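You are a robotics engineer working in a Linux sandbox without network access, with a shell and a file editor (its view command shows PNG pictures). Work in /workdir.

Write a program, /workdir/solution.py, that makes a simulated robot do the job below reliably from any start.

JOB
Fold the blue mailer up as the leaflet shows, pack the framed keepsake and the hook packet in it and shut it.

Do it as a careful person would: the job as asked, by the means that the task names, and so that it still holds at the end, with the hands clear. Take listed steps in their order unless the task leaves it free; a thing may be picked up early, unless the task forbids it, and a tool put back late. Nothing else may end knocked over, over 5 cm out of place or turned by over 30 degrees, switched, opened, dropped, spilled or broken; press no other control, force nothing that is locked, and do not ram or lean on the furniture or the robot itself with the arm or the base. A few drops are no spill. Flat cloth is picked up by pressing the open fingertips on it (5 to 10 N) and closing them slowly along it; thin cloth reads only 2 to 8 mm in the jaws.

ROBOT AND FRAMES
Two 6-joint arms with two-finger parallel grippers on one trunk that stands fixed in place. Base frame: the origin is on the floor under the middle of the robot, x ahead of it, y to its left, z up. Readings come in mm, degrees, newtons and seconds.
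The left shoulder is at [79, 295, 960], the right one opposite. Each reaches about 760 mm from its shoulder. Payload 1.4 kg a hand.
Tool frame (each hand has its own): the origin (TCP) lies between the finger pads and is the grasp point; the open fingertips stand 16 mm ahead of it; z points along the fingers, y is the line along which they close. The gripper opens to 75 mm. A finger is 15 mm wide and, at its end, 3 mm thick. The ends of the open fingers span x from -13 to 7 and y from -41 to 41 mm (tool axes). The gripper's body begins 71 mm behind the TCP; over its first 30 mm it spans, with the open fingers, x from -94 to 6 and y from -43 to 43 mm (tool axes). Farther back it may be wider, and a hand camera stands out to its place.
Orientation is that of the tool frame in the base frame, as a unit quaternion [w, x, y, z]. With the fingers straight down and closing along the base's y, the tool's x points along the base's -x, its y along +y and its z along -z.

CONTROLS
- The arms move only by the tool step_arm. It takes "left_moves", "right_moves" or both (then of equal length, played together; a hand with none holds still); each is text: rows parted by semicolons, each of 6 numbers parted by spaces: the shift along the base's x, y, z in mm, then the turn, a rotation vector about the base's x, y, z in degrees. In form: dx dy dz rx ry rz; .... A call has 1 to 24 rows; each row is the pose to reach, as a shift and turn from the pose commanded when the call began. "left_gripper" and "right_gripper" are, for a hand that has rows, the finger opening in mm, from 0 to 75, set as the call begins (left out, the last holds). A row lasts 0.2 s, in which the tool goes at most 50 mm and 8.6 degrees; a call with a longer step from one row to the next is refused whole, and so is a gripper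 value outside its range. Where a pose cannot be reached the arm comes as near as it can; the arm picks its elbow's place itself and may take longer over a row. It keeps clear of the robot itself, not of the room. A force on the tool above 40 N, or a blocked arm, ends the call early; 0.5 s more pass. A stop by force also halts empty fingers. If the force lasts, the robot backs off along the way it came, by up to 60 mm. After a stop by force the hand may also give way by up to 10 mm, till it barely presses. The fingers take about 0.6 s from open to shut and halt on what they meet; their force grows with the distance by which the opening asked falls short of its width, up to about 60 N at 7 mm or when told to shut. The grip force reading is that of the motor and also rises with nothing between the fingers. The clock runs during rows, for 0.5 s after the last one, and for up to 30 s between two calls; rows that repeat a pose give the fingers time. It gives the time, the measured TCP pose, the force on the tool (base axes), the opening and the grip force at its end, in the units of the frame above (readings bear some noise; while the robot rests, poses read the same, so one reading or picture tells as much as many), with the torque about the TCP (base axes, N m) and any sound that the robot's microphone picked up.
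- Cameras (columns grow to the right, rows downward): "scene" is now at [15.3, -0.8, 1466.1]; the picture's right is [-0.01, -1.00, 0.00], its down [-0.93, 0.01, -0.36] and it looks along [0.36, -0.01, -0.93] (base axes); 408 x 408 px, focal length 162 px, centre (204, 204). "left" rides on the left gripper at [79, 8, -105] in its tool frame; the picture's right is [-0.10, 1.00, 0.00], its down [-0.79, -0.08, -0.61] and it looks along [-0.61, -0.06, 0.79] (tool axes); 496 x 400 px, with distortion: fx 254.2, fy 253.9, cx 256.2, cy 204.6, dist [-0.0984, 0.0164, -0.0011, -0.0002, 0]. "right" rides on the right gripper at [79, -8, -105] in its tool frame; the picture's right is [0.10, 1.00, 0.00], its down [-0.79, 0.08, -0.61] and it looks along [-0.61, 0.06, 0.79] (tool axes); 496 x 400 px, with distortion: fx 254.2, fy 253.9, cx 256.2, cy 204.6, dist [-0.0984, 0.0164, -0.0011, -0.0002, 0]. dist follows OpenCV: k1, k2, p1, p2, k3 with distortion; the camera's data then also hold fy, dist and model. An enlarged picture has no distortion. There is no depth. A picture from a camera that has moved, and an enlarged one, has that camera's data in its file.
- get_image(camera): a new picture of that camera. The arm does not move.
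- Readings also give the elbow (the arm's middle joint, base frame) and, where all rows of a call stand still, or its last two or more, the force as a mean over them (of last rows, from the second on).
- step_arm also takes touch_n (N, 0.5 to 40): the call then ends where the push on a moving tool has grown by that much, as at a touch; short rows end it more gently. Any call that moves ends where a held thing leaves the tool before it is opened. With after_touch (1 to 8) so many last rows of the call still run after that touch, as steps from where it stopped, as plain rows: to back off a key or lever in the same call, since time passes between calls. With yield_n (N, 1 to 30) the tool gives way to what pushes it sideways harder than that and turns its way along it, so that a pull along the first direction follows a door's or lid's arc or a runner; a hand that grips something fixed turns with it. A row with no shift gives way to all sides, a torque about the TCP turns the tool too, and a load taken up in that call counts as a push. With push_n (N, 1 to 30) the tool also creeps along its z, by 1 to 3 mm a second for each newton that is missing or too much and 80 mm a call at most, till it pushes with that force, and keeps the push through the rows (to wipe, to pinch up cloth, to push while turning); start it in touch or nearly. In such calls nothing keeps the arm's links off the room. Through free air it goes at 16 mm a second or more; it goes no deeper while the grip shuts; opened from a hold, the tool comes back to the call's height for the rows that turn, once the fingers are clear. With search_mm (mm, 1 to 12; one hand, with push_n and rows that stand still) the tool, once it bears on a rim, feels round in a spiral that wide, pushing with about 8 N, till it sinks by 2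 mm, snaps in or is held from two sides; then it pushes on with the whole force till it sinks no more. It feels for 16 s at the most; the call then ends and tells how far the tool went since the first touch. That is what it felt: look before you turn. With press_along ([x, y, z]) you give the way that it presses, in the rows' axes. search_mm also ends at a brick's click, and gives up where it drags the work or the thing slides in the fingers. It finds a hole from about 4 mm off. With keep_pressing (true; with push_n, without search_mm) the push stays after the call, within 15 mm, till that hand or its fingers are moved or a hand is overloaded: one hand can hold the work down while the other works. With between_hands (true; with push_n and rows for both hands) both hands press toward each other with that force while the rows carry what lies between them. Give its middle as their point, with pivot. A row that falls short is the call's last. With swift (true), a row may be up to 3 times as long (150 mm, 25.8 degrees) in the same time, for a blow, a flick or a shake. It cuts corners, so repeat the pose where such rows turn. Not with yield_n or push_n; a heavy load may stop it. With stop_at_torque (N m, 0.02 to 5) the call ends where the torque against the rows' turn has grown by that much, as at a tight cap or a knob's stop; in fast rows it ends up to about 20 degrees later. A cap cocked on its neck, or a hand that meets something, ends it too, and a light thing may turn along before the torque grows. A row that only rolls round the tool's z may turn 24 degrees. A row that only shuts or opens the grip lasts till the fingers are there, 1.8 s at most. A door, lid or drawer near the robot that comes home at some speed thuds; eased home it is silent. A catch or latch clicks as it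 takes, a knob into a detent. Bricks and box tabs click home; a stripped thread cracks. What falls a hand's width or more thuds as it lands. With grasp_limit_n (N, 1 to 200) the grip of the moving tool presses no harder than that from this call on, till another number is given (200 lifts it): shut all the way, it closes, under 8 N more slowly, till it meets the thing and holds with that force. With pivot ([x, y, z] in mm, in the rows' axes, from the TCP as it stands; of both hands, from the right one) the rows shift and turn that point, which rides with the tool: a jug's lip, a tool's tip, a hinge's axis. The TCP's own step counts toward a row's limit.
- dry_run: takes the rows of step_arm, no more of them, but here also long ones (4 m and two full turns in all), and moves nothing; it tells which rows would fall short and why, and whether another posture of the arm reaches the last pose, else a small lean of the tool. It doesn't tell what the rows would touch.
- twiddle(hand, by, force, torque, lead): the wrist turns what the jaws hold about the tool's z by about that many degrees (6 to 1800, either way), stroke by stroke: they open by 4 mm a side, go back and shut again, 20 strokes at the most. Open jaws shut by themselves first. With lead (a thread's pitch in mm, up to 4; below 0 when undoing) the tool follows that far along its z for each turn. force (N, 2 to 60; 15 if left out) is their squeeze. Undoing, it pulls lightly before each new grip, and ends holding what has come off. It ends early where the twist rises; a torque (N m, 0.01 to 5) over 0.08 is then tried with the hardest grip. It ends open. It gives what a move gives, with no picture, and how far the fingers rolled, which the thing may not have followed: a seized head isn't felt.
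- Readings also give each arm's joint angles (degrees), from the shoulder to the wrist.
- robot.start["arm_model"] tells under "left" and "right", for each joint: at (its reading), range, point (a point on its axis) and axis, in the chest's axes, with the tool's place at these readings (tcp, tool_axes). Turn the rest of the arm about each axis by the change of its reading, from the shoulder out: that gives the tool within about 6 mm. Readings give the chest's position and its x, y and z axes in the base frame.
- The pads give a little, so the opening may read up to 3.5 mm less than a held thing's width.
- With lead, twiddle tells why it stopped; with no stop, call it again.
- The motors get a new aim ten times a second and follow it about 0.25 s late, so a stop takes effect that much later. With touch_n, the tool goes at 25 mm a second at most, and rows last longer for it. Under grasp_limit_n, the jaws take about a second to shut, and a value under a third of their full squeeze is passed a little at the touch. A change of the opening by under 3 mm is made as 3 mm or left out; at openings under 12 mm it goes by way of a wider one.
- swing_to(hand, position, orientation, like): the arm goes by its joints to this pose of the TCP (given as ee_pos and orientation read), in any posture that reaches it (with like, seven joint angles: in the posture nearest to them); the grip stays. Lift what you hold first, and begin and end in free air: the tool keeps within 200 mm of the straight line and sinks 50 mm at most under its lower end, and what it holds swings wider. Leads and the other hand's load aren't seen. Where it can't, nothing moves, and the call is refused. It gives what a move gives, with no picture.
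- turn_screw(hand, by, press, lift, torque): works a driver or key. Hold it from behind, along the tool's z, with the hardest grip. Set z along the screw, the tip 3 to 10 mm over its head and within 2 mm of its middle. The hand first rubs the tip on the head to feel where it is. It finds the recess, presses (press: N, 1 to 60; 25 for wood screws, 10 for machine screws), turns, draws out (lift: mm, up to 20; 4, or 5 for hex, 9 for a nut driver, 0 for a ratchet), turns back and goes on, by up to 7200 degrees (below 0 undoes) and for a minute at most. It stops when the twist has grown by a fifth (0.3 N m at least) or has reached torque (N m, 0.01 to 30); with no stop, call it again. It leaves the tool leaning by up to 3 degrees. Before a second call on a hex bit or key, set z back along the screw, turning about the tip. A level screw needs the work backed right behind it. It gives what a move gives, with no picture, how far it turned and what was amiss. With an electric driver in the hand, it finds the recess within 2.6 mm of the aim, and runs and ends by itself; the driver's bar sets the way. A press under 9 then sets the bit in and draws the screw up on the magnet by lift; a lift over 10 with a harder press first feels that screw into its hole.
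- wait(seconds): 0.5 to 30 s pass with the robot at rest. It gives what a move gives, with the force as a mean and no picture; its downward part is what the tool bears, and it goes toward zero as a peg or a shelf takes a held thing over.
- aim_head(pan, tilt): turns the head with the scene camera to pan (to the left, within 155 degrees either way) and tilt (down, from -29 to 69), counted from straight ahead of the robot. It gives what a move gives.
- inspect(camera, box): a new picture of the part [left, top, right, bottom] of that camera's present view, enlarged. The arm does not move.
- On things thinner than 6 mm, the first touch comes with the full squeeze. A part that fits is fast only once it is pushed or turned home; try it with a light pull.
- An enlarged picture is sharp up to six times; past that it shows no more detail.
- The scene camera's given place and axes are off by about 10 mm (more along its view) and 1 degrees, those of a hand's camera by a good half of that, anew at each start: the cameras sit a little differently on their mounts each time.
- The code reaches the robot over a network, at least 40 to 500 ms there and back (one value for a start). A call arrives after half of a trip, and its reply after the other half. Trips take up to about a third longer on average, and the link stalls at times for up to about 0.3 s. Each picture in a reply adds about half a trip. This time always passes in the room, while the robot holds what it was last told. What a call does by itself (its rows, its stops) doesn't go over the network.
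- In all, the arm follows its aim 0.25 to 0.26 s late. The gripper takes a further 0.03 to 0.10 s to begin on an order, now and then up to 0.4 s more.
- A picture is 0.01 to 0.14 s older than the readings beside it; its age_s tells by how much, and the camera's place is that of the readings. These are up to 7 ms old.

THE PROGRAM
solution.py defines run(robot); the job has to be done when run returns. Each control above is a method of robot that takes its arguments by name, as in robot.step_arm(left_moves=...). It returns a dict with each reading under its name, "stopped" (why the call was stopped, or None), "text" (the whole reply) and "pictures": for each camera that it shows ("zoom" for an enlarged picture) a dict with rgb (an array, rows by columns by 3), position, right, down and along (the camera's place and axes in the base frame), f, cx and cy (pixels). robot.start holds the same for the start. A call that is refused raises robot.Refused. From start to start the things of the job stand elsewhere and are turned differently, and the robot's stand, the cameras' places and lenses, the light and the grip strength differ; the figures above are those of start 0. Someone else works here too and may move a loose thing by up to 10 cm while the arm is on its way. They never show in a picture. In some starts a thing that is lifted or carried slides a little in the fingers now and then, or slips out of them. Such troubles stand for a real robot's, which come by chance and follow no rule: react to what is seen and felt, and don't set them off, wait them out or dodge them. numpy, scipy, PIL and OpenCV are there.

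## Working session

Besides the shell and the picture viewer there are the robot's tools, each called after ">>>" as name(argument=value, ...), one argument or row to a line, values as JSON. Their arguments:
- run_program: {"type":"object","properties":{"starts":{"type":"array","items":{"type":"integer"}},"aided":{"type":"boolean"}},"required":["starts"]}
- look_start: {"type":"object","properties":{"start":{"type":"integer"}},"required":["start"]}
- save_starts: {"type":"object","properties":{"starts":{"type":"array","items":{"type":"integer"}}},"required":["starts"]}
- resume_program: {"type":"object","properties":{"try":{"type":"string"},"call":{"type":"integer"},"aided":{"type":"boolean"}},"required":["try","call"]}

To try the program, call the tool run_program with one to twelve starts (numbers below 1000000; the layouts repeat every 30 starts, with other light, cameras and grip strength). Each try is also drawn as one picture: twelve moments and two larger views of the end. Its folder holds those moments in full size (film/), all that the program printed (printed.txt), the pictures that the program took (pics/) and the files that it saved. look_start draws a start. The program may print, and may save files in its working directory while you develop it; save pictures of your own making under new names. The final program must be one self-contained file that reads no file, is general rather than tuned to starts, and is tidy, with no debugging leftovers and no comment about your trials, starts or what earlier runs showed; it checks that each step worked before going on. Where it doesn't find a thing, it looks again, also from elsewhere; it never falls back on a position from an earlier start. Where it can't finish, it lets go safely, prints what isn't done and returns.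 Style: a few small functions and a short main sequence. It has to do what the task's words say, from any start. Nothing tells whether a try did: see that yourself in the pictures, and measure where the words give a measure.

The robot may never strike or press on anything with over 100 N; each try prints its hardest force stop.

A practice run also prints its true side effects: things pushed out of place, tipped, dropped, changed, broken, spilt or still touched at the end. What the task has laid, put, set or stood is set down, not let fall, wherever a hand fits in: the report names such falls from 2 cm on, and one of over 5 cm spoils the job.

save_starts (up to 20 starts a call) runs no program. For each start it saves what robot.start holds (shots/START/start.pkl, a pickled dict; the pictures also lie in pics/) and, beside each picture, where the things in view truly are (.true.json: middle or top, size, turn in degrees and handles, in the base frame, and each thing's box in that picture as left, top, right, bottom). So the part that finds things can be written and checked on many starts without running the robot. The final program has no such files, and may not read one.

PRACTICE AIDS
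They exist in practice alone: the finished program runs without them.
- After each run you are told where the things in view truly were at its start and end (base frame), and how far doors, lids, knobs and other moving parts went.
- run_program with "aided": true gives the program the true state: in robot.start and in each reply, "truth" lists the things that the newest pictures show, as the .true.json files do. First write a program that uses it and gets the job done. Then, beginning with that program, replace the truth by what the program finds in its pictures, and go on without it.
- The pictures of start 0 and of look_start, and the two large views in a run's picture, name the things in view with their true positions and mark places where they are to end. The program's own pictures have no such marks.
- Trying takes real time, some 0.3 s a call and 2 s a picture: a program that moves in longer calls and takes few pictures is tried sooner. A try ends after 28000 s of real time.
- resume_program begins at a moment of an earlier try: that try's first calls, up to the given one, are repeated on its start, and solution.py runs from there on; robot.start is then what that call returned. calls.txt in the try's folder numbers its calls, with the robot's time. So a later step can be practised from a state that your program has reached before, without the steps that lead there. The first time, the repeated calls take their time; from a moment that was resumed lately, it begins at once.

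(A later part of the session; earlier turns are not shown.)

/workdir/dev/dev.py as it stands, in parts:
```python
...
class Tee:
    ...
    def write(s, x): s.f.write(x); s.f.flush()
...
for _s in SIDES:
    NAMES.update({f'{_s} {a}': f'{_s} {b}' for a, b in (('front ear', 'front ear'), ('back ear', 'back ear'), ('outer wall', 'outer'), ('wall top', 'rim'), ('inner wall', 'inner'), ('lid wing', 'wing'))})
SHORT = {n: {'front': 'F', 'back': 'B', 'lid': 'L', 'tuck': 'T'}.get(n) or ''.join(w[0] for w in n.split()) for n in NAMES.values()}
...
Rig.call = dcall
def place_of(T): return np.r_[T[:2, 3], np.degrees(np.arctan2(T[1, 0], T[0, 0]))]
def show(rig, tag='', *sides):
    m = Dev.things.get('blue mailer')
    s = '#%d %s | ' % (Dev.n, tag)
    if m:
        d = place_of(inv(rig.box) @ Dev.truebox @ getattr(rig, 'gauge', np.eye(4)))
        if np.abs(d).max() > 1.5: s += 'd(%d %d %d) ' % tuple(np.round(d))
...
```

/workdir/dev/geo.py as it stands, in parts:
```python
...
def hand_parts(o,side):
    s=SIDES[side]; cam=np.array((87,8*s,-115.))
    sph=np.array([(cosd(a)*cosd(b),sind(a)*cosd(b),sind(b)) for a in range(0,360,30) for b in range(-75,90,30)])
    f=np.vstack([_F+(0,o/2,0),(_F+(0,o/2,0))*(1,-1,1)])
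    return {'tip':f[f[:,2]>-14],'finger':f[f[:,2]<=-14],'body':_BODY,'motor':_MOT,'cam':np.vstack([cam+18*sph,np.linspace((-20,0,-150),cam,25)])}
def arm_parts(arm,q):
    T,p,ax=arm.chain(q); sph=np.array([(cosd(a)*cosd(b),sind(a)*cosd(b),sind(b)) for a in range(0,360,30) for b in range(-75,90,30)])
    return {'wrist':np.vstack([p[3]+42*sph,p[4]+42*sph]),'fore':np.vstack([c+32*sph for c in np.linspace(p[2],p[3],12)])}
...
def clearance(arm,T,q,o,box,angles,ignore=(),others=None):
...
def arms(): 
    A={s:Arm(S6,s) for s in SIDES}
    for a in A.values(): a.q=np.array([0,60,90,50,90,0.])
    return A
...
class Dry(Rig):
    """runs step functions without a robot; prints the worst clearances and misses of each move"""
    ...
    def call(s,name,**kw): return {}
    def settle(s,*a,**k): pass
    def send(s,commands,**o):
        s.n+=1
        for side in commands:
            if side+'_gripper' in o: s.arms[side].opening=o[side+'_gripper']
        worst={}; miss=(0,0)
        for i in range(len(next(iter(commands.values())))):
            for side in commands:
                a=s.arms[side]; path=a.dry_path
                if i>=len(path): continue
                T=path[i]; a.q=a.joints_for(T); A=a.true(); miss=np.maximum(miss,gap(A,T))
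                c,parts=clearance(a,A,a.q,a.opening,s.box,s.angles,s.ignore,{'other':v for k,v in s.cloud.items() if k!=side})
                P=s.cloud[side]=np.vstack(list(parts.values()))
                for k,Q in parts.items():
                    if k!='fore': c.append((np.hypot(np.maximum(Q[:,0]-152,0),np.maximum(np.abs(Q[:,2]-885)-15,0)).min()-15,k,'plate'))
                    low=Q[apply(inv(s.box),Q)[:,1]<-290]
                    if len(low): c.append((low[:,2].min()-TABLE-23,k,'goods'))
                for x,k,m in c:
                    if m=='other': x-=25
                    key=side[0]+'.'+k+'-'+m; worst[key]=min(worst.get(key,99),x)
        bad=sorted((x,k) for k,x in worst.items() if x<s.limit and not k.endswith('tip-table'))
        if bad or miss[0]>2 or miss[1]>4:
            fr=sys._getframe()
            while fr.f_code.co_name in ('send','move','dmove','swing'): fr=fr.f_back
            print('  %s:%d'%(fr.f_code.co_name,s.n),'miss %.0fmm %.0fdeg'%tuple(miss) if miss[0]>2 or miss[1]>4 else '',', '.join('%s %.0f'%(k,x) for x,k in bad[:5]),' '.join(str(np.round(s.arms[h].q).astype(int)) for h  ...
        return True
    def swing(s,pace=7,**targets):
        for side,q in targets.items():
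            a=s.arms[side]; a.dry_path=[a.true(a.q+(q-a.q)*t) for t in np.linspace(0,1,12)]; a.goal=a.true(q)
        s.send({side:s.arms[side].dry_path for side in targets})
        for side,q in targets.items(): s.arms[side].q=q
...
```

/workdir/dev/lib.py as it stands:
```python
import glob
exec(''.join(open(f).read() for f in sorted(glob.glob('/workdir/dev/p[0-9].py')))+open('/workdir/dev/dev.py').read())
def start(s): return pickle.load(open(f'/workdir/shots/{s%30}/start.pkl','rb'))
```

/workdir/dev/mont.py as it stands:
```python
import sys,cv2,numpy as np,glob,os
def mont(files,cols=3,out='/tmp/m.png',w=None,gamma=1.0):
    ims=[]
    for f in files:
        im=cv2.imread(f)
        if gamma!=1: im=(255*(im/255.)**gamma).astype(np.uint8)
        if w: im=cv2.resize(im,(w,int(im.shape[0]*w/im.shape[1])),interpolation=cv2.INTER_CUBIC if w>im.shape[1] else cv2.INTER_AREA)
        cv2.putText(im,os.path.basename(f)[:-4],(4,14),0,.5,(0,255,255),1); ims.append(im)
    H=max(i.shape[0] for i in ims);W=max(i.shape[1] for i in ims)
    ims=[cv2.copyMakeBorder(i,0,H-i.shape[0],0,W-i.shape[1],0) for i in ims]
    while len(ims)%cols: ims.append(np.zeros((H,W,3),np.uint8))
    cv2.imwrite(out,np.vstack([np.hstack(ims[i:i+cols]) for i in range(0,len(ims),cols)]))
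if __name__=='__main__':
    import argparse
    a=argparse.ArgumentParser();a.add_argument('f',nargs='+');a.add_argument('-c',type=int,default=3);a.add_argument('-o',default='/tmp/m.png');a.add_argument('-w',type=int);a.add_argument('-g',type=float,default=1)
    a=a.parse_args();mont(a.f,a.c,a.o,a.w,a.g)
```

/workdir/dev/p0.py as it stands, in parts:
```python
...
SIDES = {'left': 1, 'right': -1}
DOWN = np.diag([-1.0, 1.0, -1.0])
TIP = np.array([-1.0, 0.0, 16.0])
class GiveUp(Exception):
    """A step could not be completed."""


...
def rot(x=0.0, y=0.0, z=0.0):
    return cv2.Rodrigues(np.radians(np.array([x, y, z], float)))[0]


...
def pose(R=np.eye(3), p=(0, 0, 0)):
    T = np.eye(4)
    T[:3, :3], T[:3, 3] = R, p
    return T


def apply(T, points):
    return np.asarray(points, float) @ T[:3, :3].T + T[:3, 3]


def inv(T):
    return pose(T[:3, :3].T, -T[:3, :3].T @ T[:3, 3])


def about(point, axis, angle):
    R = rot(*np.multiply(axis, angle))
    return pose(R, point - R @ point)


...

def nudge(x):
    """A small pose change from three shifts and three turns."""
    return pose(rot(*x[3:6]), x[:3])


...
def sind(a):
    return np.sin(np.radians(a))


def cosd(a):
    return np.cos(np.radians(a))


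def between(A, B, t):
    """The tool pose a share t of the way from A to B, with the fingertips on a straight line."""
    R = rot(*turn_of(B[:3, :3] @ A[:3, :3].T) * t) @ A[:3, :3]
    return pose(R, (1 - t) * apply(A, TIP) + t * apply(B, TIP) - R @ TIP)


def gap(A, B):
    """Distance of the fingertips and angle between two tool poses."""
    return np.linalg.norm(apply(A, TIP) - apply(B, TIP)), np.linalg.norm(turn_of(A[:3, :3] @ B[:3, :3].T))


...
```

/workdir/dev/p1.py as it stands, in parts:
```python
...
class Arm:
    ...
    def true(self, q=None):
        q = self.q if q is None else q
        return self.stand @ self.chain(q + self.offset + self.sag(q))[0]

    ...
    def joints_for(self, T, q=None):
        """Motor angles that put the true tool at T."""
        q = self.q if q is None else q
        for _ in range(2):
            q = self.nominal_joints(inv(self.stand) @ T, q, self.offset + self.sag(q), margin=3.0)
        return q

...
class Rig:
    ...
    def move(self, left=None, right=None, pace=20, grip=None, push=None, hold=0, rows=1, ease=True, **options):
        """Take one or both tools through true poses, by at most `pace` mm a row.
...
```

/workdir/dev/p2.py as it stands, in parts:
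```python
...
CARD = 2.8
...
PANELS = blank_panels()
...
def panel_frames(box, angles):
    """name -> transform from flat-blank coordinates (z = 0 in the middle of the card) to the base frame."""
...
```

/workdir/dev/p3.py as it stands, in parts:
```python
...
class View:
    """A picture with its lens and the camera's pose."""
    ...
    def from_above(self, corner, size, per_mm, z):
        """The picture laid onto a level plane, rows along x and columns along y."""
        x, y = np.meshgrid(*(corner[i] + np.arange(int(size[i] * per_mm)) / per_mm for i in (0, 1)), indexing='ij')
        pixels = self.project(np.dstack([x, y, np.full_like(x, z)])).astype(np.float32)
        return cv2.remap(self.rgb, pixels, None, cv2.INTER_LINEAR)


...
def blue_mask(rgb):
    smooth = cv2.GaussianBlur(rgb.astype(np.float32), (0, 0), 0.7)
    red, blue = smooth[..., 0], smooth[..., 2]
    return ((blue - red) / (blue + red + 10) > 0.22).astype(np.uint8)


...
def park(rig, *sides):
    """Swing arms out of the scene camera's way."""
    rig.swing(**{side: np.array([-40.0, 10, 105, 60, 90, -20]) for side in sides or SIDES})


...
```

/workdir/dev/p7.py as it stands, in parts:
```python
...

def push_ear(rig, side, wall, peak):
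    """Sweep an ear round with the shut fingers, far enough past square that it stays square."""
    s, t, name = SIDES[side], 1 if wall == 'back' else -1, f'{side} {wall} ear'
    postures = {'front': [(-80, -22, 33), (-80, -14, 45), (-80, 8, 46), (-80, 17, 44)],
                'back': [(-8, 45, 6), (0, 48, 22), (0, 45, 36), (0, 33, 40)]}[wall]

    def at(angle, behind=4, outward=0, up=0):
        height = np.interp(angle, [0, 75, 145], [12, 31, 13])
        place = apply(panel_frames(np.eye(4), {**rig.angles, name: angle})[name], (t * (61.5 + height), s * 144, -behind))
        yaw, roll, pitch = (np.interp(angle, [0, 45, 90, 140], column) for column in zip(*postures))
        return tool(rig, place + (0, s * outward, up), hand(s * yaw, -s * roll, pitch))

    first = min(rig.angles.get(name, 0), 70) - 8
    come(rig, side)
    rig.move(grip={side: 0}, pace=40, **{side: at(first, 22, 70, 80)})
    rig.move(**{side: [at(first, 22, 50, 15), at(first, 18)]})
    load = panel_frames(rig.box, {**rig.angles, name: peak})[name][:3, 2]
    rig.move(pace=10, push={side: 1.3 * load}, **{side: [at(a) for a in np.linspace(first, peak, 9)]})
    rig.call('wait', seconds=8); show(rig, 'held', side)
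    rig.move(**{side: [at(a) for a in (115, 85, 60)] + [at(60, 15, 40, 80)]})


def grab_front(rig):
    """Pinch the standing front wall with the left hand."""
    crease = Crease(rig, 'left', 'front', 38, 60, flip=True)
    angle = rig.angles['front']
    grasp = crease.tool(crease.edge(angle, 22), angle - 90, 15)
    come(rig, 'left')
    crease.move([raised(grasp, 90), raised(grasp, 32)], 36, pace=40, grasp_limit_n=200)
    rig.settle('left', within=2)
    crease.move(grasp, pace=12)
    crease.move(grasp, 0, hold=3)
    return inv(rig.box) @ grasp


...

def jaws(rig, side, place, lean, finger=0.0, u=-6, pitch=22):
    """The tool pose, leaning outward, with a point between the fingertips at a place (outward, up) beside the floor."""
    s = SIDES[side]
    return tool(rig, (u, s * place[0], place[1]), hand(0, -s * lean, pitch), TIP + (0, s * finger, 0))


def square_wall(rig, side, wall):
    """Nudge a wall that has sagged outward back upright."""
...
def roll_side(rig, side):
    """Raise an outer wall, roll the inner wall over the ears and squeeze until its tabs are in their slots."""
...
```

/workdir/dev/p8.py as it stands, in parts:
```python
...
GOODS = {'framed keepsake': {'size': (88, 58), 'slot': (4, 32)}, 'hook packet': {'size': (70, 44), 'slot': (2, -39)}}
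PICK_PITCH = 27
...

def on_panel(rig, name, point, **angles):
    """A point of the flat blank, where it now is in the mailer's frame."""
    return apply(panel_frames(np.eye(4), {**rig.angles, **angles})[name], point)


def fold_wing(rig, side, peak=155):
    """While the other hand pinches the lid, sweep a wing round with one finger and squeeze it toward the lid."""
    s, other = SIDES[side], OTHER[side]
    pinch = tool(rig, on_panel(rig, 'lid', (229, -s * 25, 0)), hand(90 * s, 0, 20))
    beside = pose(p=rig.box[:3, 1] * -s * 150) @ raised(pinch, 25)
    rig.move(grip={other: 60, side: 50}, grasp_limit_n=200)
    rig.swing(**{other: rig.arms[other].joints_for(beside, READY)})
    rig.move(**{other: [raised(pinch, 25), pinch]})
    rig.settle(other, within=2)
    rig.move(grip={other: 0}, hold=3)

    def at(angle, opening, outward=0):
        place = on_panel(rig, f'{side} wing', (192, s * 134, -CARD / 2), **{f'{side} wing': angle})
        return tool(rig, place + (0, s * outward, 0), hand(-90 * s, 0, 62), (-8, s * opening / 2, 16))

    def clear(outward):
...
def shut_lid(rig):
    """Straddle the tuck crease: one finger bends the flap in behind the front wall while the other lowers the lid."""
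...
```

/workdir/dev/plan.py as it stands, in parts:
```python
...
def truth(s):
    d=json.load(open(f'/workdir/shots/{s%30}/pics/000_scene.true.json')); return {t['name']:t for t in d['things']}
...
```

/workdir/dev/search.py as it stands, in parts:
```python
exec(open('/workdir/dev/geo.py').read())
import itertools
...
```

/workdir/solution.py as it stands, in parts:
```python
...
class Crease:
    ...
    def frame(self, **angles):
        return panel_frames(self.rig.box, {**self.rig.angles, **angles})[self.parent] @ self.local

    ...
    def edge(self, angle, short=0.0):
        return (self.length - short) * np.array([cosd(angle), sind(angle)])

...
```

```bash
cd /workdir/dev; cat > p5.py <<'E'


# ---------------------------------------------------------------- basic moves

CORNER = np.array([5.0, 0.0, 16.0])   # the fingertips' foremost corner when the hand leans toward its camera
READY = np.array([0, 60, 90, 50, 90, 0.0])
OTHER = {'left': 'right', 'right': 'left'}


def hand(yaw=0.0, roll=0.0, pitch=0.0):
    """Fingers down, then leaned back by pitch and to the right by roll, then turned by yaw."""
    return rot(z=yaw) @ rot(x=roll) @ rot(y=-pitch) @ DOWN


def tool(rig, place, R, point=TIP):
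    """The tool pose with one of its points at a place in the mailer's frame."""
    return rig.box @ pose(R, np.asarray(place, float) - R @ point)


def crosswise(rig, place, tilt, pitch, finger=0.0):
    """The left hand closing along u and leaning toward the lid by tilt, with a point between its fingertips at a place."""
    return tool(rig, place, rot(y=tilt) @ hand(-90, 0, pitch), CORNER + (0, finger, 0))


def raised(T, height):
    return pose(p=(0, 0, height)) @ T


def on_panel(rig, name, point, **angles):
    """A point of the flat blank, where it now is in the mailer's frame."""
    return apply(panel_frames(np.eye(4), {**rig.angles, **angles})[name], point)


def aside(rig, side):
    """A tool pose well clear of the mailer, beside it."""
    s = SIDES[side]
    return tool(rig, (-10, 240 * s, 170), hand(0, -s * 25, 15))


def come(rig, side, T=None):
    """Swing a hand to a pose in free air, by default beside the mailer."""
    rig.swing(**{side: rig.arms[side].joints_for(aside(rig, side) if T is None else T, READY)})


def hold_down(rig, side, place, R, force, opening):
    """Press the fingertips on the mailer's floor and leave them there."""
    on = tool(rig, (*place, CARD), R, CORNER)
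    come(rig, side)
    rig.move(grip={side: opening}, pace=40, grasp_limit_n=200, **{side: [raised(on, 120), raised(on, 12)]})
    rig.settle(side, within=2)
    confirm(rig)
    rig.move(push={side: (0, 0, -4)}, pace=6, **{side: on})
    rig.move(push={side: (0, 0, -force)}, rows=4, **{side: on})


def hold_floor(rig, side):
    hold_down(rig, side, (-14, 42 * SIDES[side]), hand(-22 * SIDES[side], -6 * SIDES[side], 26), 25, 0)


def let_up(rig, side, height=120):
    """Take the pressure off, then lift the hand."""
    goal = rig.arms[side].goal
    rig.move(rows=3, **{side: goal})
    rig.move(pace=30, **{side: [raised(goal, 10), raised(goal, height)]})


def stand_back(rig, side):
    let_up(rig, side)
    rig.move(pace=40, **{side: aside(rig, side)})


def pinch(rig, side):
    """Shut the fingers on a single layer of card."""
    rig.move(grip={side: 0}, push={side: rig.arms[side].push}, grasp_limit_n=200, hold=4)
    if not 0.8 < rig.arms[side].opening < 5:
        raise Mishap(f'the {side} hand did not get hold of the card')


def slide(rig, target):
    """Drag the flat blank to a pose with the open fingertips."""
    hold_down(rig, 'left', (10, 0), hand(-20 - place_of(rig.box)[2] / 2, 0, 22), 8, 70)
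    start = rig.arms['left'].goal
    end = target @ inv(rig.box) @ start
    way = (end - start)[:3, 3]
    rig.move(left=between(start, end, 0.1), push={'left': 3.5 * way / max(np.linalg.norm(way), 20) + (0, 0, -8)}, ease=False)
    rig.move(left=end, push={'left': rig.arms['left'].push}, pace=12, hold=2)
    let_up(rig, 'left')
E
cat > p6.py <<'E'


# ---------------------------------------------------------------- front and back walls

def by_front(rig, out, up, tilt, pitch=25, finger=0.0):
    """The left hand at a place measured from the front crease."""
    return crosswise(rig, (-61.5 - out, 45, CARD / 2 + up), tilt, pitch, finger)


def on_front(rig, angle, depth=14, pitch=25):
    """The left hand in line with the front wall, its fingertips some way down from the edge."""
    return by_front(rig, (60 - depth) * cosd(angle), (60 - depth) * sind(angle), angle - 90, pitch)


def prise_front(rig):
    """Lever the flat front wall up by its edge with one finger, while the other presses on the floor."""
    def at(tilt, opening, height=0.0):
        return by_front(rig, -8, CARD / 2 + height, tilt, finger=opening / 2)

    def pressing(force, opening=0.0):
        return {'left': np.r_[0, 0, -force, rig.box[:3, 1] * force * opening / 2]}

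    arm = rig.arms['left']
    come(rig, 'left')
    rig.move(left=[at(-2.5, 74, 110), at(-2.5, 74, 8)], grip={'left': 74}, pace=40, grasp_limit_n=200)
    rig.settle('left')
    confirm(rig)
    rig.move(left=at(-2.5, 74, -1), push=pressing(4), pace=4)
    rig.move(left=at(-2.5, 74), push=pressing(25), rows=4)
    rig.move(left=at(-2.5, 68), grip={'left': 0}, push=pressing(25), grasp_limit_n=18, hold=5); show(rig, 'squeezed', 'left')
    for tilt in (10, 30, 48):
        if arm.opening < 45:
            break
        rig.move(left=at(tilt, arm.opening), push=pressing(25, arm.opening), hold=12 * (tilt == 48))
    show(rig, 'prised', 'left')
    rig.move(left=at(tilt, 74), grip={'left': 74}, push=pressing(8, 74), grasp_limit_n=200, hold=1)
    rig.move(left=at(tilt, 74, 12))
    rig.move(left=[by_front(rig, 62, 50, 0, finger=-35), by_front(rig, 62, 120, 0, finger=-35)])


def raise_front(rig):
    """Push the front wall upright, pinch it and fold it over so far that it stays standing."""
    def behind(angle, out, up=-22.0, opening=70):
        return by_front(rig, 60 * cosd(angle) + out, max(60 * sind(angle) + up, 3), 0, finger=-opening / 2)

    def resisting(angle):
        return {'left': rig.box[:3, :3] @ (sind(angle), 0, cosd(angle)) * 0.04 * angle}

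    def bent(angle):
        return {'left': np.r_[0, 0, -4, rig.box[:3, 1] * (3 * angle + 80)]}

    rest = rig.angles['front']
    come(rig, 'left')
    rig.move(left=[behind(rest, 8, 90), behind(rest, 8, 25)], grip={'left': 70}, pace=40, grasp_limit_n=200)
    hold_down(rig, 'right', (25, -50), hand(35, 0, 20), 25, 30)
    rig.move(left=[behind(rest, 8), behind(rest, -2)], pace=10)
    for angle in (45, 65, 88):
        if angle > rest:
            rig.move(left=behind(angle, -3), push=resisting(angle), pace=6)
    for opening in (45, 20):
        rig.move(left=behind(88, 0, opening=opening), grip={'left': opening}, push=resisting(70), rows=2)
    rig.move(left=on_front(rig, 90, 22), push=resisting(60))
    pinch(rig, 'left'); show(rig, 'pinched', 'left')
    rig.move(left=on_front(rig, 90), push=bent(90))
    stand_back(rig, 'right')
    park(rig, 'right')
    for angle in (110, 130, 148):
        rig.move(left=on_front(rig, angle), push=bent(angle), pace=12)
    rig.call('wait', seconds=9); show(rig, 'held', 'left')
    rig.move(left=[on_front(rig, 120), on_front(rig, 86)], pace=25)
    let_go_front(rig)


def grab_front(rig, pitch=15):
    """Pinch the standing front wall with the left hand.  Returns the hand's pose in the mailer's frame."""
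    grasp = on_front(rig, rig.angles['front'], 22, pitch)
    come(rig, 'left')
    rig.move(left=[raised(grasp, 90), raised(grasp, 32)], grip={'left': 36}, pace=40, grasp_limit_n=200)
    rig.settle('left', within=2)
    confirm(rig)
    rig.move(left=grasp, pace=12)
    pinch(rig, 'left')
    return inv(rig.box) @ grasp


def let_go_front(rig):
    rig.move(grip={'left': 30}, hold=2)
    rig.move(left=[raised(rig.arms['left'].goal, 90), aside(rig, 'left')], pace=30)


def rolled(rig, edge, angle):
    """The mailer's pose when it is tipped sideways about the line v = edge."""
    return rig.box @ about(np.array([0, edge, 0.0]), (-np.sign(edge), 0, 0), angle)


def raise_back(rig):
    """Lift the blank's right side, pinch the back wall's right ear and fold the wall over by it."""
    def on_ear(box, back, ear, out=0):
        along, across = np.array([-sind(24), cosd(24), 0]), np.array([-cosd(24), -sind(24), 0])
        grasp = pose(np.array([across, np.cross(along, across), along]).T, (101.5, -132, 0) - out * along)
        return panel_frames(box, {'back': back, 'right back ear': ear})['right back ear'] @ grasp

    def tipped(angle):
        return rig.box @ about(np.array([-61.5, 0, 0]), (0, -1, 0), angle)

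    rest, ear = rig.angles['back'], rig.angles['right back ear']
    if rest < 35:
        grasp, lifted = grab_front(rig, 25), rolled(rig, 164, 13)
        come(rig, 'right')
        rig.move(left=lifted @ grasp, right=raised(on_ear(lifted, rest, 18, 90), 40), grip={'right': 66}, pace=30)
        rig.move(right=on_ear(lifted, rest, 18, 60))
        rig.settle('right', within=2)
        rig.move(right=on_ear(lifted, rest, 18), pace=12)
        pinch(rig, 'right'); show(rig, 'ear pinched', 'left', 'right')
        let_go_front(rig)
        park(rig, 'left')
    else:
        come(rig, 'right')
        rig.move(right=[raised(on_ear(rig.box, rest, ear, 70), 40), on_ear(rig.box, rest, ear, 60)], grip={'right': 50})
        rig.move(right=on_ear(rig.box, rest, ear), pace=12)
        pinch(rig, 'right')
    for tip, back, ear in ((22, 10, 25), (22, 25, 18), (20, 50, 8), (20, 75, 0), (15, 100, -8), (10, 125, -15), (8, 146, -18)):
        if back > rest:
            moment = 1.4 * back + 36
            rig.move(right=on_ear(tipped(tip), back, ear), pace=12, push={'right': np.r_[0, 0, -moment / 123, -rig.box[:3, 1] * moment]})
    rig.call('wait', seconds=9); show(rig, 'held', 'right')
    rig.move(right=[on_ear(tipped(8), 120, -12), on_ear(tipped(4), 88, 0)])
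    rig.move(grip={'right': 30}, hold=2)
    rig.move(right=[on_ear(tipped(4), 88, 0, 70), aside(rig, 'right')])
E
python3 - <<'E'
s=open('/workdir/dev/p7.py').read()
a=s.index('# -----'); b=s.index('def push_ear')
s='\n\n# ---------------------------------------------------------------- ears and side walls\n\n'+s[b:]
a=s.index('def grab_front'); b=s.index('def jaws')
s=s[:a]+'''def bend_sides(rig):
    """Tip the mailer onto each side in turn, which leaves the outer walls standing off the table."""
    grasp = grab_front(rig)
    for side, s in SIDES.items():
        if rig.angles[f'{side} outer'] < 17:
            rig.move(left=[rolled(rig, 103 * s, a) @ grasp for a in (15, 30, 45)], push={'left': (0, 0, -2)})
            rig.call('wait', seconds=5); show(rig, 'held', 'left')
            rig.move(left=[rolled(rig, 103 * s, a) @ grasp for a in (30, 15, 0)])
    let_go_front(rig)


'''+s[b:]
open('/workdir/dev/p7.py','w').write(s)
s=open('/workdir/dev/p8.py').read()
a=s.index('def on_panel'); b=s.index('def fold_wing')
s=s[:a]+s[b:]
s=s.replace("    pinch = tool(rig, on_panel(rig, 'lid', (229","    grasp = tool(rig, on_panel(rig, 'lid', (229").replace("raised(pinch, 25)","raised(grasp, 25)").replace("25), pinch]","25), grasp]")
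open('/workdir/dev/p8.py','w').write('\n'+s)
s=open('/workdir/dev/p0.py').read()
s=s.replace('''    """A step could not be completed."""
''','''    """The job cannot be finished."""


class Mishap(Exception):
    """A step went wrong and has to be begun again."""
''').replace('''def nudge(x):''','''def place_of(T):
    """x, y and yaw of a pose."""
    return np.r_[T[:2, 3], np.degrees(np.arctan2(T[1, 0], T[0, 0]))]


def nudge(x):''')
open('/workdir/dev/p0.py','w').write(s)
s=open('/workdir/dev/dev.py').read()
s=s.replace("def place_of(T): return np.r_[T[:2, 3], np.degrees(np.arctan2(T[1, 0], T[0, 0]))]\n","")
open('/workdir/dev/dev.py','w').write(s)
E
cat > /tmp/t7.py <<'E'
exec(open('/workdir/dev/geo.py').read())
def confirm(rig): pass
def pinch(rig,side): rig.arms[side].opening=2
class Reach(Dry):
    def send(s,commands,**o):
        for side in commands:
            a=s.arms[side]
            if side+'_gripper' in o: a.opening=o[side+'_gripper'] or (60 if o.get('grasp_limit_n')==18 else 0)
            for T in a.dry_path[::3]+a.dry_path[-1:]:
                a.q=a.joints_for(T); A=a.true(); s.miss=np.maximum(s.miss,gap(A,T))
                P=np.vstack([apply(A,v) for k,v in hand_parts(30,side).items() if k in('cam','motor')]+[arm_parts(a,a.q)['wrist']])
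                s.plate=min(s.plate,np.hypot(np.maximum(P[:,0]-152,0),np.maximum(np.abs(P[:,2]-885)-15,0)).min())
        return True
Z={n:0 for n in PANELS}
W={**Z,'front':84,'back':84}; E={**W,**{f'{s} {n} ear':85 for s in SIDES for n in('front','back')}}
BUILT={**Z,'front':90,'back':90,**{f'{s} {n}':90 for s in SIDES for n in ('front ear','back ear','outer','rim','inner')}}
def putdown(r):
    for n in GOODS:
        d=tool(r,(*GOODS[n]['slot'],CARD+6),hand(0,0,PICK_PITCH)); come(r,'right'); r.move(right=[raised(d,90),d])
steps=[('prise',Z,prise_front),('front',{**Z,'front':24},raise_front),('back',{**Z,'front':84},raise_back),
 ('holdL',W,lambda r:hold_floor(r,'left')),('holdR',W,lambda r:hold_floor(r,'right')),
 *[(f'{s[0]}{w[0]}e',W,(lambda s,w:lambda r:push_ear(r,s,w,146))(s,w)) for s in SIDES for w in('front','back')],
 ('bend',E,bend_sides),*[(f'sq{w[0]}',E,(lambda w:lambda r:square_wall(r,'right',w))(w)) for w in('front','back')],
 *[(f'roll{s[0]}',E,(lambda s:lambda r:roll_side(r,s))(s)) for s in SIDES],('put',BUILT,putdown),
 *[(f'wing{s[0]}',BUILT,(lambda s:lambda r:fold_wing(r,s))(s)) for s in SIDES],('rim',BUILT,hold_rim),('tuck',BUILT,crease_tuck),('shut',{**BUILT,'tuck':62},lambda r:(come(r,'left'),shut_lid(r)))]
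import itertools
xs=eval(sys.argv[1]); ys=eval(sys.argv[2]); yaw=float(sys.argv[3]) if len(sys.argv)>3 else 0
for x,y in itertools.product(xs,ys):
    out=[]
    for name,ang,f in steps:
        r=Reach((x,y,yaw),ang); r.miss=np.zeros(2); r.plate=99; r.clicks=0; f(r)
        if r.miss[0]>2 or r.miss[1]>3 or r.plate<20: out.append('%s:%s%s%s'%(name,'%dmm/'%r.miss[0] if r.miss[0]>2 else '','%d°'%r.miss[1] if r.miss[1]>3 else '',' P%d'%r.plate if r.plate<20 else ''))
    print(x,y,' '.join(out),flush=True)
E
(python3 /tmp/t7.py "(350,380)" "(0,60,120,180,240)" > /tmp/o1.txt 2>&1 &  python3 /tmp/t7.py "(410,445)" "(0,60,120,180,240)" > /tmp/o2.txt 2>&1; wait); cat /tmp/o1.txt /tmp/o2.txt
```

```text
350 0 front:8° back:18° lfe:4° P8 rfe:4° P8 bend:12° sqf: P0 tuck:4° shut:4°
350 60 front:8° back:14° lfe:5° rfe: P8 bend:3° sqf: P0 wingl:5° tuck:26°
350 120 front:9° back:11° lfe:3° P11 rfe: P8 sqf: P0 wingl:14° tuck:12°
350 180 front:11° back:10° lfe:12° P8 rfe: P8 bend:7° sqf: P0 put:6° wingl:21° tuck:2mm/65°
350 240 front:13° back:11° lfe:21° P16 lbe:9° rfe: P8 bend:17° sqf: P0 put:18° wingl:28° tuck:12°
380 0 front:13° back:21° bend:13° sqf: P17 shut:7°
380 60 front:13° back:18° bend:4° sqf: P17 wingl:3° tuck:14° shut:4°
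380 120 front:14° back:15° sqf: P17 wingl:12° tuck:15°
380 180 front:15° back:15° lfe:8° lbe:5° bend:5° sqf: P17 put:8° wingl:19° tuck:5°
380 240 front:17° back:16° lfe:17° lbe:12° bend:14° sqf: P17 put:20° wingl:25° tuck:5° shut:3°
410 0 front:17° back:25° bend:14° shut:11°
410 60 front:17° back:22° bend:6° tuck:3° shut:7°
410 120 front:18° back:21° wingl:10° tuck:3° shut:5°
410 180 prise:4° front:20° back:20° lfe:5° lbe:8° bend:3° put:11° wingl:18° tuck:3° shut:4°
410 240 prise:6° front:22° back:21° lfe:13° lbe:15° bend:12° put:23° wingl:27° tuck:6° shut:5°
445 0 prise:7° front:22° back:31° bend:16° sqb:4° shut:17°
445 60 prise:7° front:22° back:28° bend:8° wingl:8° shut:12°
445 120 prise:7° front:23° back:27° lbe:7° put:4° wingl:15° shut:9°
445 180 prise:9° front:25° back:26° lbe:13° put:15° wingl:23° tuck:3° shut:8°
445 240 prise:11° front:27° back:27° holdR:5° lfe:9° lbe:19° bend:10° sqb:6° rollr:5° put:27° wingl:32° wingr:5° tuck:7° shut:8°
```

```bash
cd /workdir/dev; cat > /tmp/t8.py <<'E'
src=open('/tmp/t7.py').read(); exec(src[:src.index('import itertools')])
for b in eval(sys.argv[1]):
  print(b)
  for name,ang,f in steps:
    if name in sys.argv[2:]:
        r=Dry(b,ang,ignore=tuple(PANELS),limit=5); r.clicks=0; f(r)
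E
python3 /tmp/t8.py "((372,51,0),(445,180,0))" front back
```

```text
(372, 51, 0)
  hold_down:4  r.body-other 1, r.finger-other 1 
  raise_front:7  l.finger-other -5, l.body-other 2 
  raise_front:8  l.finger-other -11, l.body-other 1 
  raise_front:9  l.finger-other -18, l.body-other -3, l.wrist-other 0 
  raise_front:10  l.finger-other -24, l.body-other -13, l.wrist-other -5, l.tip-other -1 
  raise_front:11  l.finger-other -18, l.body-other -9, l.wrist-other -4 
  raise_front:12  l.body-other -4, l.finger-other -2, l.wrist-other -1 
  raise_front:13  l.body-other 1, l.finger-other 4 
  raise_front:14  l.body-other 5 
  let_up:15  r.motor-other 5 
  let_up:16  r.body-other -9, r.finger-other -8 
  raise_front:21 miss 0mm 12deg  [ 20  67  61  85  47 -65]
  raise_front:22 miss 0mm 8deg  [ 36  13 133  14  72 -52]
  raise_back:5 miss 0mm 18deg  [ 28   5 143   6  60 -56] [ 3 68 34 85 32 -5]
  raise_back:6 miss 0mm 16deg  [ 6 77 30 85 32 -8]
  raise_back:7 miss 0mm 11deg  [12 82 26 85 31 -6]
  raise_back:11 miss 0mm 5deg  [ 13  53  77  44  33 -18]
  raise_back:18  r.cam-goods -3, r.cam-table -0 
  raise_back:19  r.cam-goods -3, r.cam-table -0 
  raise_back:20  r.cam-goods -16 
(445, 180, 0)
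  hold_down:4 miss 0mm 9deg r.body-other 3, r.finger-other 4 [47 83 14 57 94 11]
  hold_down:5 miss 0mm 4deg  [47 85 14 56 94 11]
  hold_down:6 miss 0mm 4deg  [47 85 14 56 94 11]
  raise_front:7  l.finger-other -3, l.body-other 4 
  raise_front:8  l.finger-other -11, l.body-other 1 
  raise_front:9  l.finger-other -18, l.body-other -1 
  raise_front:10  l.finger-other -24, l.body-other -11, l.tip-other 1 
  raise_front:11  l.finger-other -19, l.body-other -8 
  raise_front:12  l.finger-other -2, l.body-other 0 
  raise_front:13  l.body-other 5, l.finger-other 5 
  let_up:15 miss 0mm 4deg  [47 85 14 56 94 11]
  let_up:16 miss 0mm 9deg r.body-other -6, r.finger-other -6 [47 72 14 64 94 11]
  raise_front:20 miss 0mm 8deg  [  5  61  62  85  61 -82]
  raise_front:21 miss 0mm 25deg  [  3  65  58  85  59 -75]
  raise_front:22 miss 0mm 21deg  [  8  19 124  28  66 -82]
  raise_back:5 miss 0mm 27deg  [ -2  17 126  31  52 -91] [13 82 14 50 26 37]
  raise_back:6 miss 0mm 26deg  [16 87 14 47 28 36]
  raise_back:7 miss 0mm 23deg  [21 90 14 41 29 40]
  raise_back:11 miss 0mm 20deg  [24 85 14 55 36  4]
  raise_back:18  r.cam-goods -3, r.cam-table -0 
  raise_back:19  r.cam-goods -3, r.cam-table -0 
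  raise_back:20  r.cam-goods -16 
```

```bash
cd /workdir/dev; cat > /tmp/s1.py <<'E'
exec(open('/workdir/dev/plan.py').read().split("if __name__")[0])
for s in range(30):
    st=start(s); v=View(st['pictures']['scene']); tr=truth(s)
    im=v.from_above((100,-400),(700,800),0.5,740).astype(np.float32)
    m=tr['blue mailer']; x,y=m['centre'][:2]
    lum=im.sum(2); sm=cv2.GaussianBlur(lum,(0,0),1)
    ref=np.percentile(sm,70)
    ok=(sm>0.75*ref)|(blue_mask(im.astype(np.uint8))>0)
    run=cv2.erode(ok.astype(np.uint8),np.ones((25,1)),anchor=(0,0))
    first=np.argmax(run,0)*2+100
    k,p=tr.get('framed keepsake'),tr.get('hook packet')
    print(s,(x,y,m['yaw']+90),'edge',np.percentile(first[40:],[25,50]),'behind',x-np.median(first),k and k['centre'][:2],p and p['centre'][:2])
E
python3 /tmp/s1.py; cd /workdir/runs/024_start6; python3 ../../dev/mont.py s1.png s2.png s3.png -c 3 -w 420
```

```text
0 (340.0, 251.0, 5.0) edge [190. 190.] behind 150.0 [439.0, -239.0] [505.0, -158.0]
1 (388.0, 97.0, 34.0) edge [222. 224.] behind 164.0 [455.0, -242.0] [477.0, -344.0]
2 (449.0, 174.0, 4.0) edge [286. 288.] behind 159.0 [644.0, -199.0] [550.0, -244.0]
3 (344.0, 115.0, 27.0) edge [196. 200.] behind 144.0 [397.0, -209.0] [497.0, -240.0]
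4 (381.0, 49.0, 7.0) edge [254. 256.] behind 125.0 [427.0, -342.0] [366.0, -256.0]
5 (458.0, 234.0, -3.0) edge [288. 288.] behind 170.0 [639.0, -153.0] [537.0, -126.0]
6 (372.0, 51.0, -1.0) edge [238. 250.] behind 120.0 [372.0, -333.0] [447.0, -260.0]
7 (384.0, 87.0, -7.0) edge [242. 242.] behind 142.0 [438.0, -250.0] [495.0, -339.0]
8 (484.0, 198.0, 9.0) edge [332. 336.] behind 148.0 [496.0, -135.0] [601.0, -134.0]
9 (445.0, 162.0, -24.0) edge [292. 292.] behind 153.0 [543.0, -333.0] [510.0, -233.0]
10 (389.0, 60.0, -3.0) edge [250. 252.] behind 137.0 [585.0, -194.0] [480.0, -201.0]
11 (321.0, 7.0, -10.0) edge [212. 214.] behind 107.0 [424.0, -310.0] [322.0, -334.0]
12 (490.0, 263.0, -11.0) edge [370. 370.] behind 120.0 [572.0, -207.0] [496.0, -135.0]
13 (402.0, 137.0, 19.0) edge [246. 246.] behind 156.0 [450.0, -352.0] [385.0, -270.0]
14 (459.0, 122.0, -37.0) edge [282. 284.] behind 175.0 [475.0, -233.0] [500.0, -335.0]
15 (454.0, 266.0, -17.0) edge [296. 300.] behind 154.0 [494.0, -202.0] [558.0, -119.0]
16 (424.0, 219.0, 5.0) edge [288. 290.] behind 134.0 [601.0, -134.0] [629.0, -235.0]
17 (428.0, 74.0, -30.0) edge [296. 302.] behind 126.0 [484.0, -241.0] [518.0, -340.0]
18 (458.0, 157.0, 22.0) edge [306. 306.] behind 152.0 [487.0, -176.0] [586.0, -139.0]
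19 (424.0, 221.0, -12.0) edge [302. 304.] behind 120.0 [530.0, -169.0] [428.0, -197.0]
20 (367.0, 147.0, 3.0) edge [242. 242.] behind 125.0 [489.0, -318.0] [523.0, -218.0]
21 (328.0, 28.0, -18.0) edge [200. 204.] behind 124.0 [469.0, -239.0] [480.0, -344.0]
22 (414.0, 246.0, -20.0) edge [240. 240.] behind 174.0 [422.0, -157.0] [510.0, -99.0]
23 (456.0, 99.0, 0.0) edge [332. 342.] behind 114.0 [574.0, -291.0] [509.0, -373.0]
24 (342.0, 151.0, 0.0) edge [214. 214.] behind 128.0 [283.0, -235.0] [377.0, -189.0]
25 (447.0, 157.0, 7.0) edge [298. 300.] behind 147.0 [424.0, -161.0] [529.0, -169.0]
26 (461.0, 68.0, 34.0) edge [250. 252.] behind 209.0 [586.0, -284.0] [486.0, -254.0]
27 (363.0, 114.0, -3.0) edge [192. 192.] behind 150.0 [374.0, -257.0] [282.0, -308.0]
28 (421.0, 211.0, 23.0) edge [296. 298.] behind 123.0 [492.0, -179.0] [435.0, -268.0]
29 (438.0, 134.0, 26.0) edge [292. 294.] behind 146.0 [507.0, -260.0] [443.0, -344.0]
```

View /tmp/m.png

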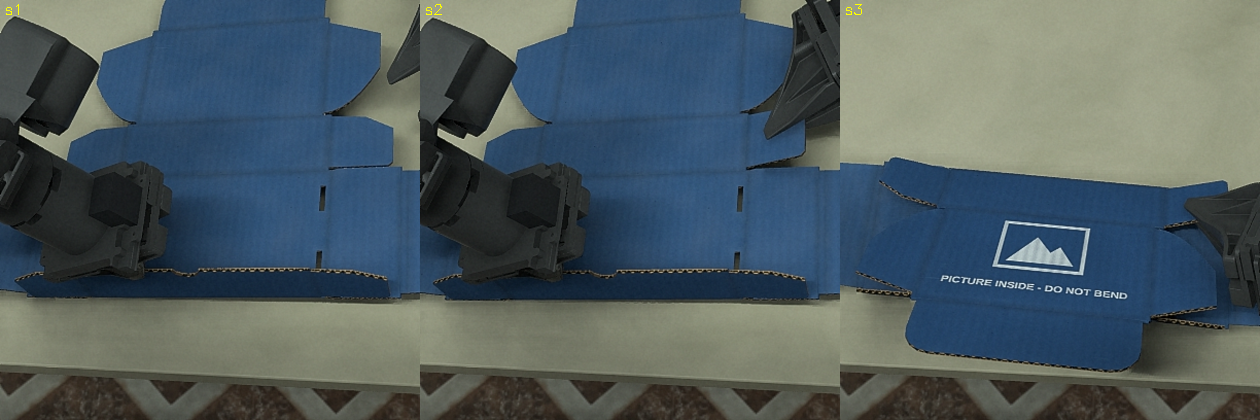

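```bash
cd /workdir/dev; sed -i 's/^    print(x,y,/    print(x,y,yaw,/' /tmp/t7.py; ( (for w in -12 12; do python3 /tmp/t7.py "(390,)" "(90,150,210)" $w; done) > /tmp/o1.txt 2>&1 & (for w in -12 12; do python3 /tmp/t7.py "(425,)" "(90,180)" $w; done;  python3 /tmp/t7.py "(390,)" "(30,90,150,210)" 0) > /tmp/o2.txt 2>&1; wait); cat /tmp/o1.txt /tmp/o2.txt
```

```text
390 90 -12.0 prise:6° front:22° back:3° lbe:9° rfe: P6 sqf: P6 rollr: P18 wingl:14° shut:6°
390 150 -12.0 prise:6° front:22° lfe:10° lbe:13° rfe: P6 bend:9° sqf: P6 rollr: P18 put:7° wingl:21° tuck:4° shut:5°
390 210 -12.0 prise:7° front:22° lfe:19° lbe:19° rfe: P6 bend:18° sqf: P6 rollr: P18 put:19° wingl:27° wingr:4° tuck:8° shut:6°
390 90 12.0 front:7° back:34° lfe:7° P11 bend:8° sqb:6° rolll: P18 wingl:7° tuck:22°
390 150 12.0 front:9° back:33° lfe:5° P10 sqb:5° rolll: P18 wingl:15° tuck:26°
390 210 12.0 front:12° back:34° lfe:4° P7 rbe:5° sqb:7° rolll: P18 put:12° wingl:24° tuck:20°
425 90 -12.0 prise:11° front:27° back:7° lbe:14° wingl:13° wingr:4° tuck:3° shut:10°
425 180 -12.0 prise:11° front:27° back:5° lfe:12° lbe:21° bend:12° put:16° wingl:23° wingr:6° tuck:8° shut:8°
425 90 12.0 front:12° back:40° rbe:8° bend:10° sqb:12° wingl:12° tuck:4° shut:5°
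425 180 12.0 front:15° back:40° rbe:10° sqb:12° put:9° wingl:24° tuck:5° shut:3°
390 30 0.0 front:14° back:21° bend:9° tuck:3° shut:7°
390 90 0.0 front:15° back:18° wingl:7° tuck:6° shut:4°
390 150 0.0 front:16° back:17° lbe:3° put:4° wingl:15° tuck:5°
390 210 0.0 front:18° back:17° lfe:12° lbe:9° bend:9° put:15° wingl:21° tuck:4° shut:3°
```

```bash
cd /workdir/dev; cat > /tmp/t9.py <<'E'
exec(open('/workdir/dev/geo.py').read())
for b in ((390,90,0),(390,200,0),(430,180,0)):
  r=Dry(b,{}); a=r.arms['left']; print(b)
  for pitch in (25,35,45):
    out=[]
    for ang in (90,130,148):
        T=on_front(r,ang,14,pitch); q=a.joints_for(T,READY); A=a.true(q)
        n=(inv(r.box)@A)[:3,1]; real=90+np.degrees(np.arctan2(-n[2],n[0]))
        c,_=clearance(a,A,q,0,r.box,{'front':ang},('front',))
        out.append('%d: miss %.0f real %.0f %s %s-%s %.0f'%(ang,gap(A,T)[1],real,np.round(q[3:]),c[0][1],c[0][2],c[0][0]))
    print(' ',pitch,' | '.join(out))
E
python3 /tmp/t9.py
```

```text
(390, 90, 0)
  25 90: miss 0 real 90 [ 23.  68. -61.] finger-lfe 42 | 130: miss 0 real 130 [ 83.  54. -73.] tip-table 34 | 148: miss 15 real 135 [ 85.  50. -69.] tip-floor 20
  35 90: miss 0 real 90 [ 17.  57. -65.] finger-lfe 35 | 130: miss 0 real 130 [ 78.  47. -75.] tip-table 34 | 148: miss 11 real 139 [ 85.  44. -70.] tip-floor 20
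  45 90: miss 0 real 90 [ 13.  47. -70.] finger-lfe 28 | 130: miss 0 real 130 [ 73.  39. -78.] finger-lfe 28 | 148: miss 8 real 143 [ 85.  37. -73.] tip-floor 20
(390, 200, 0)
  25 90: miss 0 real 90 [ 32.  65. -85.] finger-lfe 42 | 130: miss 1 real 129 [ 85.  63. -87.] tip-table 34 | 148: miss 18 real 132 [ 85.  62. -80.] tip-floor 20
  35 90: miss 0 real 90 [ 33.  55. -92.] finger-lfe 35 | 130: miss 1 real 129 [ 85.  56. -91.] tip-table 34 | 148: miss 16 real 135 [ 85.  55. -81.] tip-floor 20
  45 90: miss 0 real 90 [  38.   45. -102.] finger-lfe 28 | 130: miss 1 real 129 [ 85.  49. -95.] finger-lfe 28 | 148: miss 14 real 138 [ 85.  48. -82.] tip-floor 20
(430, 180, 0)
  25 90: miss 0 real 90 [ 33.  65. -81.] finger-lfe 42 | 130: miss 6 real 124 [ 85.  61. -82.] tip-table 34 | 148: miss 23 real 128 [ 85.  59. -76.] tip-floor 20
  35 90: miss 0 real 90 [ 33.  55. -88.] finger-lfe 35 | 130: miss 5 real 126 [ 85.  54. -85.] tip-table 34 | 148: miss 21 real 131 [ 85.  52. -76.] tip-floor 20
  45 90: miss 0 real 90 [ 36.  45. -95.] finger-lfe 28 | 130: miss 4 real 127 [ 85.  46. -89.] finger-lfe 27 | 148: miss 18 real 136 [ 85.  44. -76.] tip-floor 20
```

```bash
cd /workdir/dev; cat > /tmp/t9.py <<'E'
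exec(open('/workdir/dev/geo.py').read())
def on_ear(box, back, ear, out=0,b=24):
    along, across = np.array([-sind(b), cosd(b), 0]), np.array([-cosd(b), -sind(b), 0])
    grasp = pose(np.array([across, np.cross(along, across), along]).T, (101.5, -132, 0) - out * along)
    return panel_frames(box, {'back': back, 'right back ear': ear})['right back ear'] @ grasp
for b in ((390,60,0),(390,200,0),(430,180,0)):
  r=Dry(b,{}); a=r.arms['right']; print(b)
  tipped=lambda t:r.box@about(np.array([-61.5,0,0]),(0,-1,0),t)
  for k in ((15,100,-8),(10,125,-15),(16,125,-18),(8,146,-18),(8,146,-26),(16,146,-18),(16,146,-25),(22,146,-20),(8,120,-12),(14,120,-15)):
        T=on_ear(tipped(k[0]),*k[1:]); q=a.joints_for(T,np.array([10,50,80,40,40,60.])); A=a.true(q)
        c,_=clearance(a,A,q,0,tipped(k[0]),{'front':84,'back':k[1],'right back ear':k[2]},('right back ear',))
        print('  ',k,'miss %.0f %s'%(gap(A,T)[1],np.round(q)),', '.join('%s-%s %.0f'%(x[1],x[2],x[0]) for x in c[:3]),np.round(apply(inv(r.box)@A,(87,-8,-115))))
E
python3 /tmp/t9.py
```

```text
(390, 60, 0)
   (15, 100, -8) miss 0 [ 15.  33. 123. -12.  31. -78.] finger-rw 1, tip-rw 8, tip-B 13 [  83. -270.   53.]
   (10, 125, -15) miss 59 [  9.  74.  79.  85.   5. 115.] wrist-table -15, body-ri -6, body-table 2 [ 152. -224.   73.]
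   (16, 125, -18) miss 55 [  9.  72.  82.  85.   5. 115.] body-ri -14, wrist-table -4, finger-ri -1 [ 147. -223.   83.]
   (8, 146, -18) miss 46 [  9.  76.  79.  85.   5. 115.] finger-ri -29, wrist-table -26, body-table -7 [ 146. -223.   58.]
   (8, 146, -26) miss 48 [  9.  76.  79.  85.   5. 115.] finger-ri -29, wrist-table -24, body-ri -7 [ 147. -222.   60.]
   (16, 146, -18) miss 43 [  9.  73.  83.  85.   5. 115.] finger-ri -29, wrist-table -14, body-ri -9 [ 141. -223.   69.]
   (16, 146, -25) miss 45 [  9.  73.  83.  85.   5. 115.] finger-ri -28, wrist-table -12, body-ri -11 [ 141. -222.   72.]
   (22, 146, -20) miss 42 [  9.  71.  85.  85.   5. 115.] finger-ri -28, body-ri -14, wrist-table -4 [ 135. -222.   78.]
   (8, 120, -12) miss 0 [ 17.  35. 129. -24.  34. -88.] finger-rw 1, tip-rw 8, tip-B 13 [  90. -267.   51.]
   (14, 120, -15) miss 60 [  9.  73.  81.  85.   5. 115.] body-ri -13, wrist-table -6, finger-ri 3 [ 151. -224.   82.]
(390, 200, 0)
   (15, 100, -8) miss 0 [ 34.  41. 111. -27.  44. -56.] finger-rw 1, tip-rw 8, tip-B 13 [  83. -270.   53.]
   (10, 125, -15) miss 89 [ 26.  91.  37.  85.   5. 115.] finger-ri -29, body-table -27, wrist-table -12 [ 161. -194.  111.]
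   (16, 125, -18) miss 84 [ 26.  87.  42.  85.   5. 115.] finger-ri -29, body-table -15, finger-rr -3 [ 158. -192.  121.]
   (8, 146, -18) miss 75 [ 26.  92.  38.  85.   5. 115.] body-table -38, finger-ri -29, wrist-table -24 [ 157. -192.   98.]
   (8, 146, -26) miss 76 [ 26.  92.  37.  85.   5. 115.] body-table -36, finger-ri -29, wrist-table -22 [ 157. -191.  100.]
   (16, 146, -18) miss 70 [ 26.  88.  43.  85.   5. 115.] finger-ri -29, body-table -24, wrist-table -12 [ 153. -190.  108.]
   (16, 146, -25) miss 71 [ 27.  88.  43.  85.   5. 115.] finger-ri -29, body-table -22, wrist-table -10 [ 153. -190.  110.]
   (22, 146, -20) miss 67 [ 27.  85.  47.  85.   5. 115.] finger-ri -29, body-table -13, finger-ro -11 [ 148. -189.  116.]
   (8, 120, -12) miss 0 [ 36.  43. 116. -35.  48. -68.] finger-rw 1, tip-rw 8, tip-B 13 [  90. -267.   51.]
   (14, 120, -15) miss 90 [ 26.  89.  40.  85.   5. 115.] finger-ri -29, body-table -18, wrist-table -3 [ 161. -193.  120.]
(430, 180, 0)
   (15, 100, -8) miss 0 [ 29.  45. 103. -19.  40. -61.] finger-rw 1, tip-rw 8, tip-B 13 [  83. -270.   53.]
   (10, 125, -15) miss 93 [ 22.  96.  25.  85.   5. 115.] body-table -33, finger-ri -29, finger-table -16 [ 148. -205.  120.]
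   (16, 125, -18) miss 86 [ 22.  92.  31.  85.   5. 115.] finger-ri -28, body-table -21, finger-table -4 [ 146. -203.  128.]
   (8, 146, -18) miss 77 [ 22.  98.  25.  85.   5. 115.] body-table -44, finger-ri -29, finger-table -27 [ 144. -203.  106.]
   (8, 146, -26) miss 78 [ 22.  98.  25.  85.   5. 115.] body-table -42, finger-ri -29, finger-table -25 [ 145. -203.  109.]
   (16, 146, -18) miss 70 [ 22.  93.  33.  85.   5. 115.] finger-ri -29, body-table -29, tip-ro -14 [ 142. -201.  115.]
   (16, 146, -25) miss 71 [ 22.  92.  33.  85.   5. 115.] finger-ri -29, body-table -27, tip-ro -13 [ 142. -201.  118.]
   (22, 146, -20) miss 66 [ 23.  89.  38.  85.   5. 115.] finger-ri -27, body-table -18, finger-ro -11 [ 138. -200.  122.]
   (8, 120, -12) miss 0 [ 31.  46. 109. -27.  44. -72.] finger-rw 1, tip-rw 8, tip-B 13 [  90. -267.   51.]
   (14, 120, -15) miss 93 [ 22.  94.  29.  85.   5. 115.] finger-ri -27, body-table -24, finger-table -7 [ 148. -205.  128.]
```

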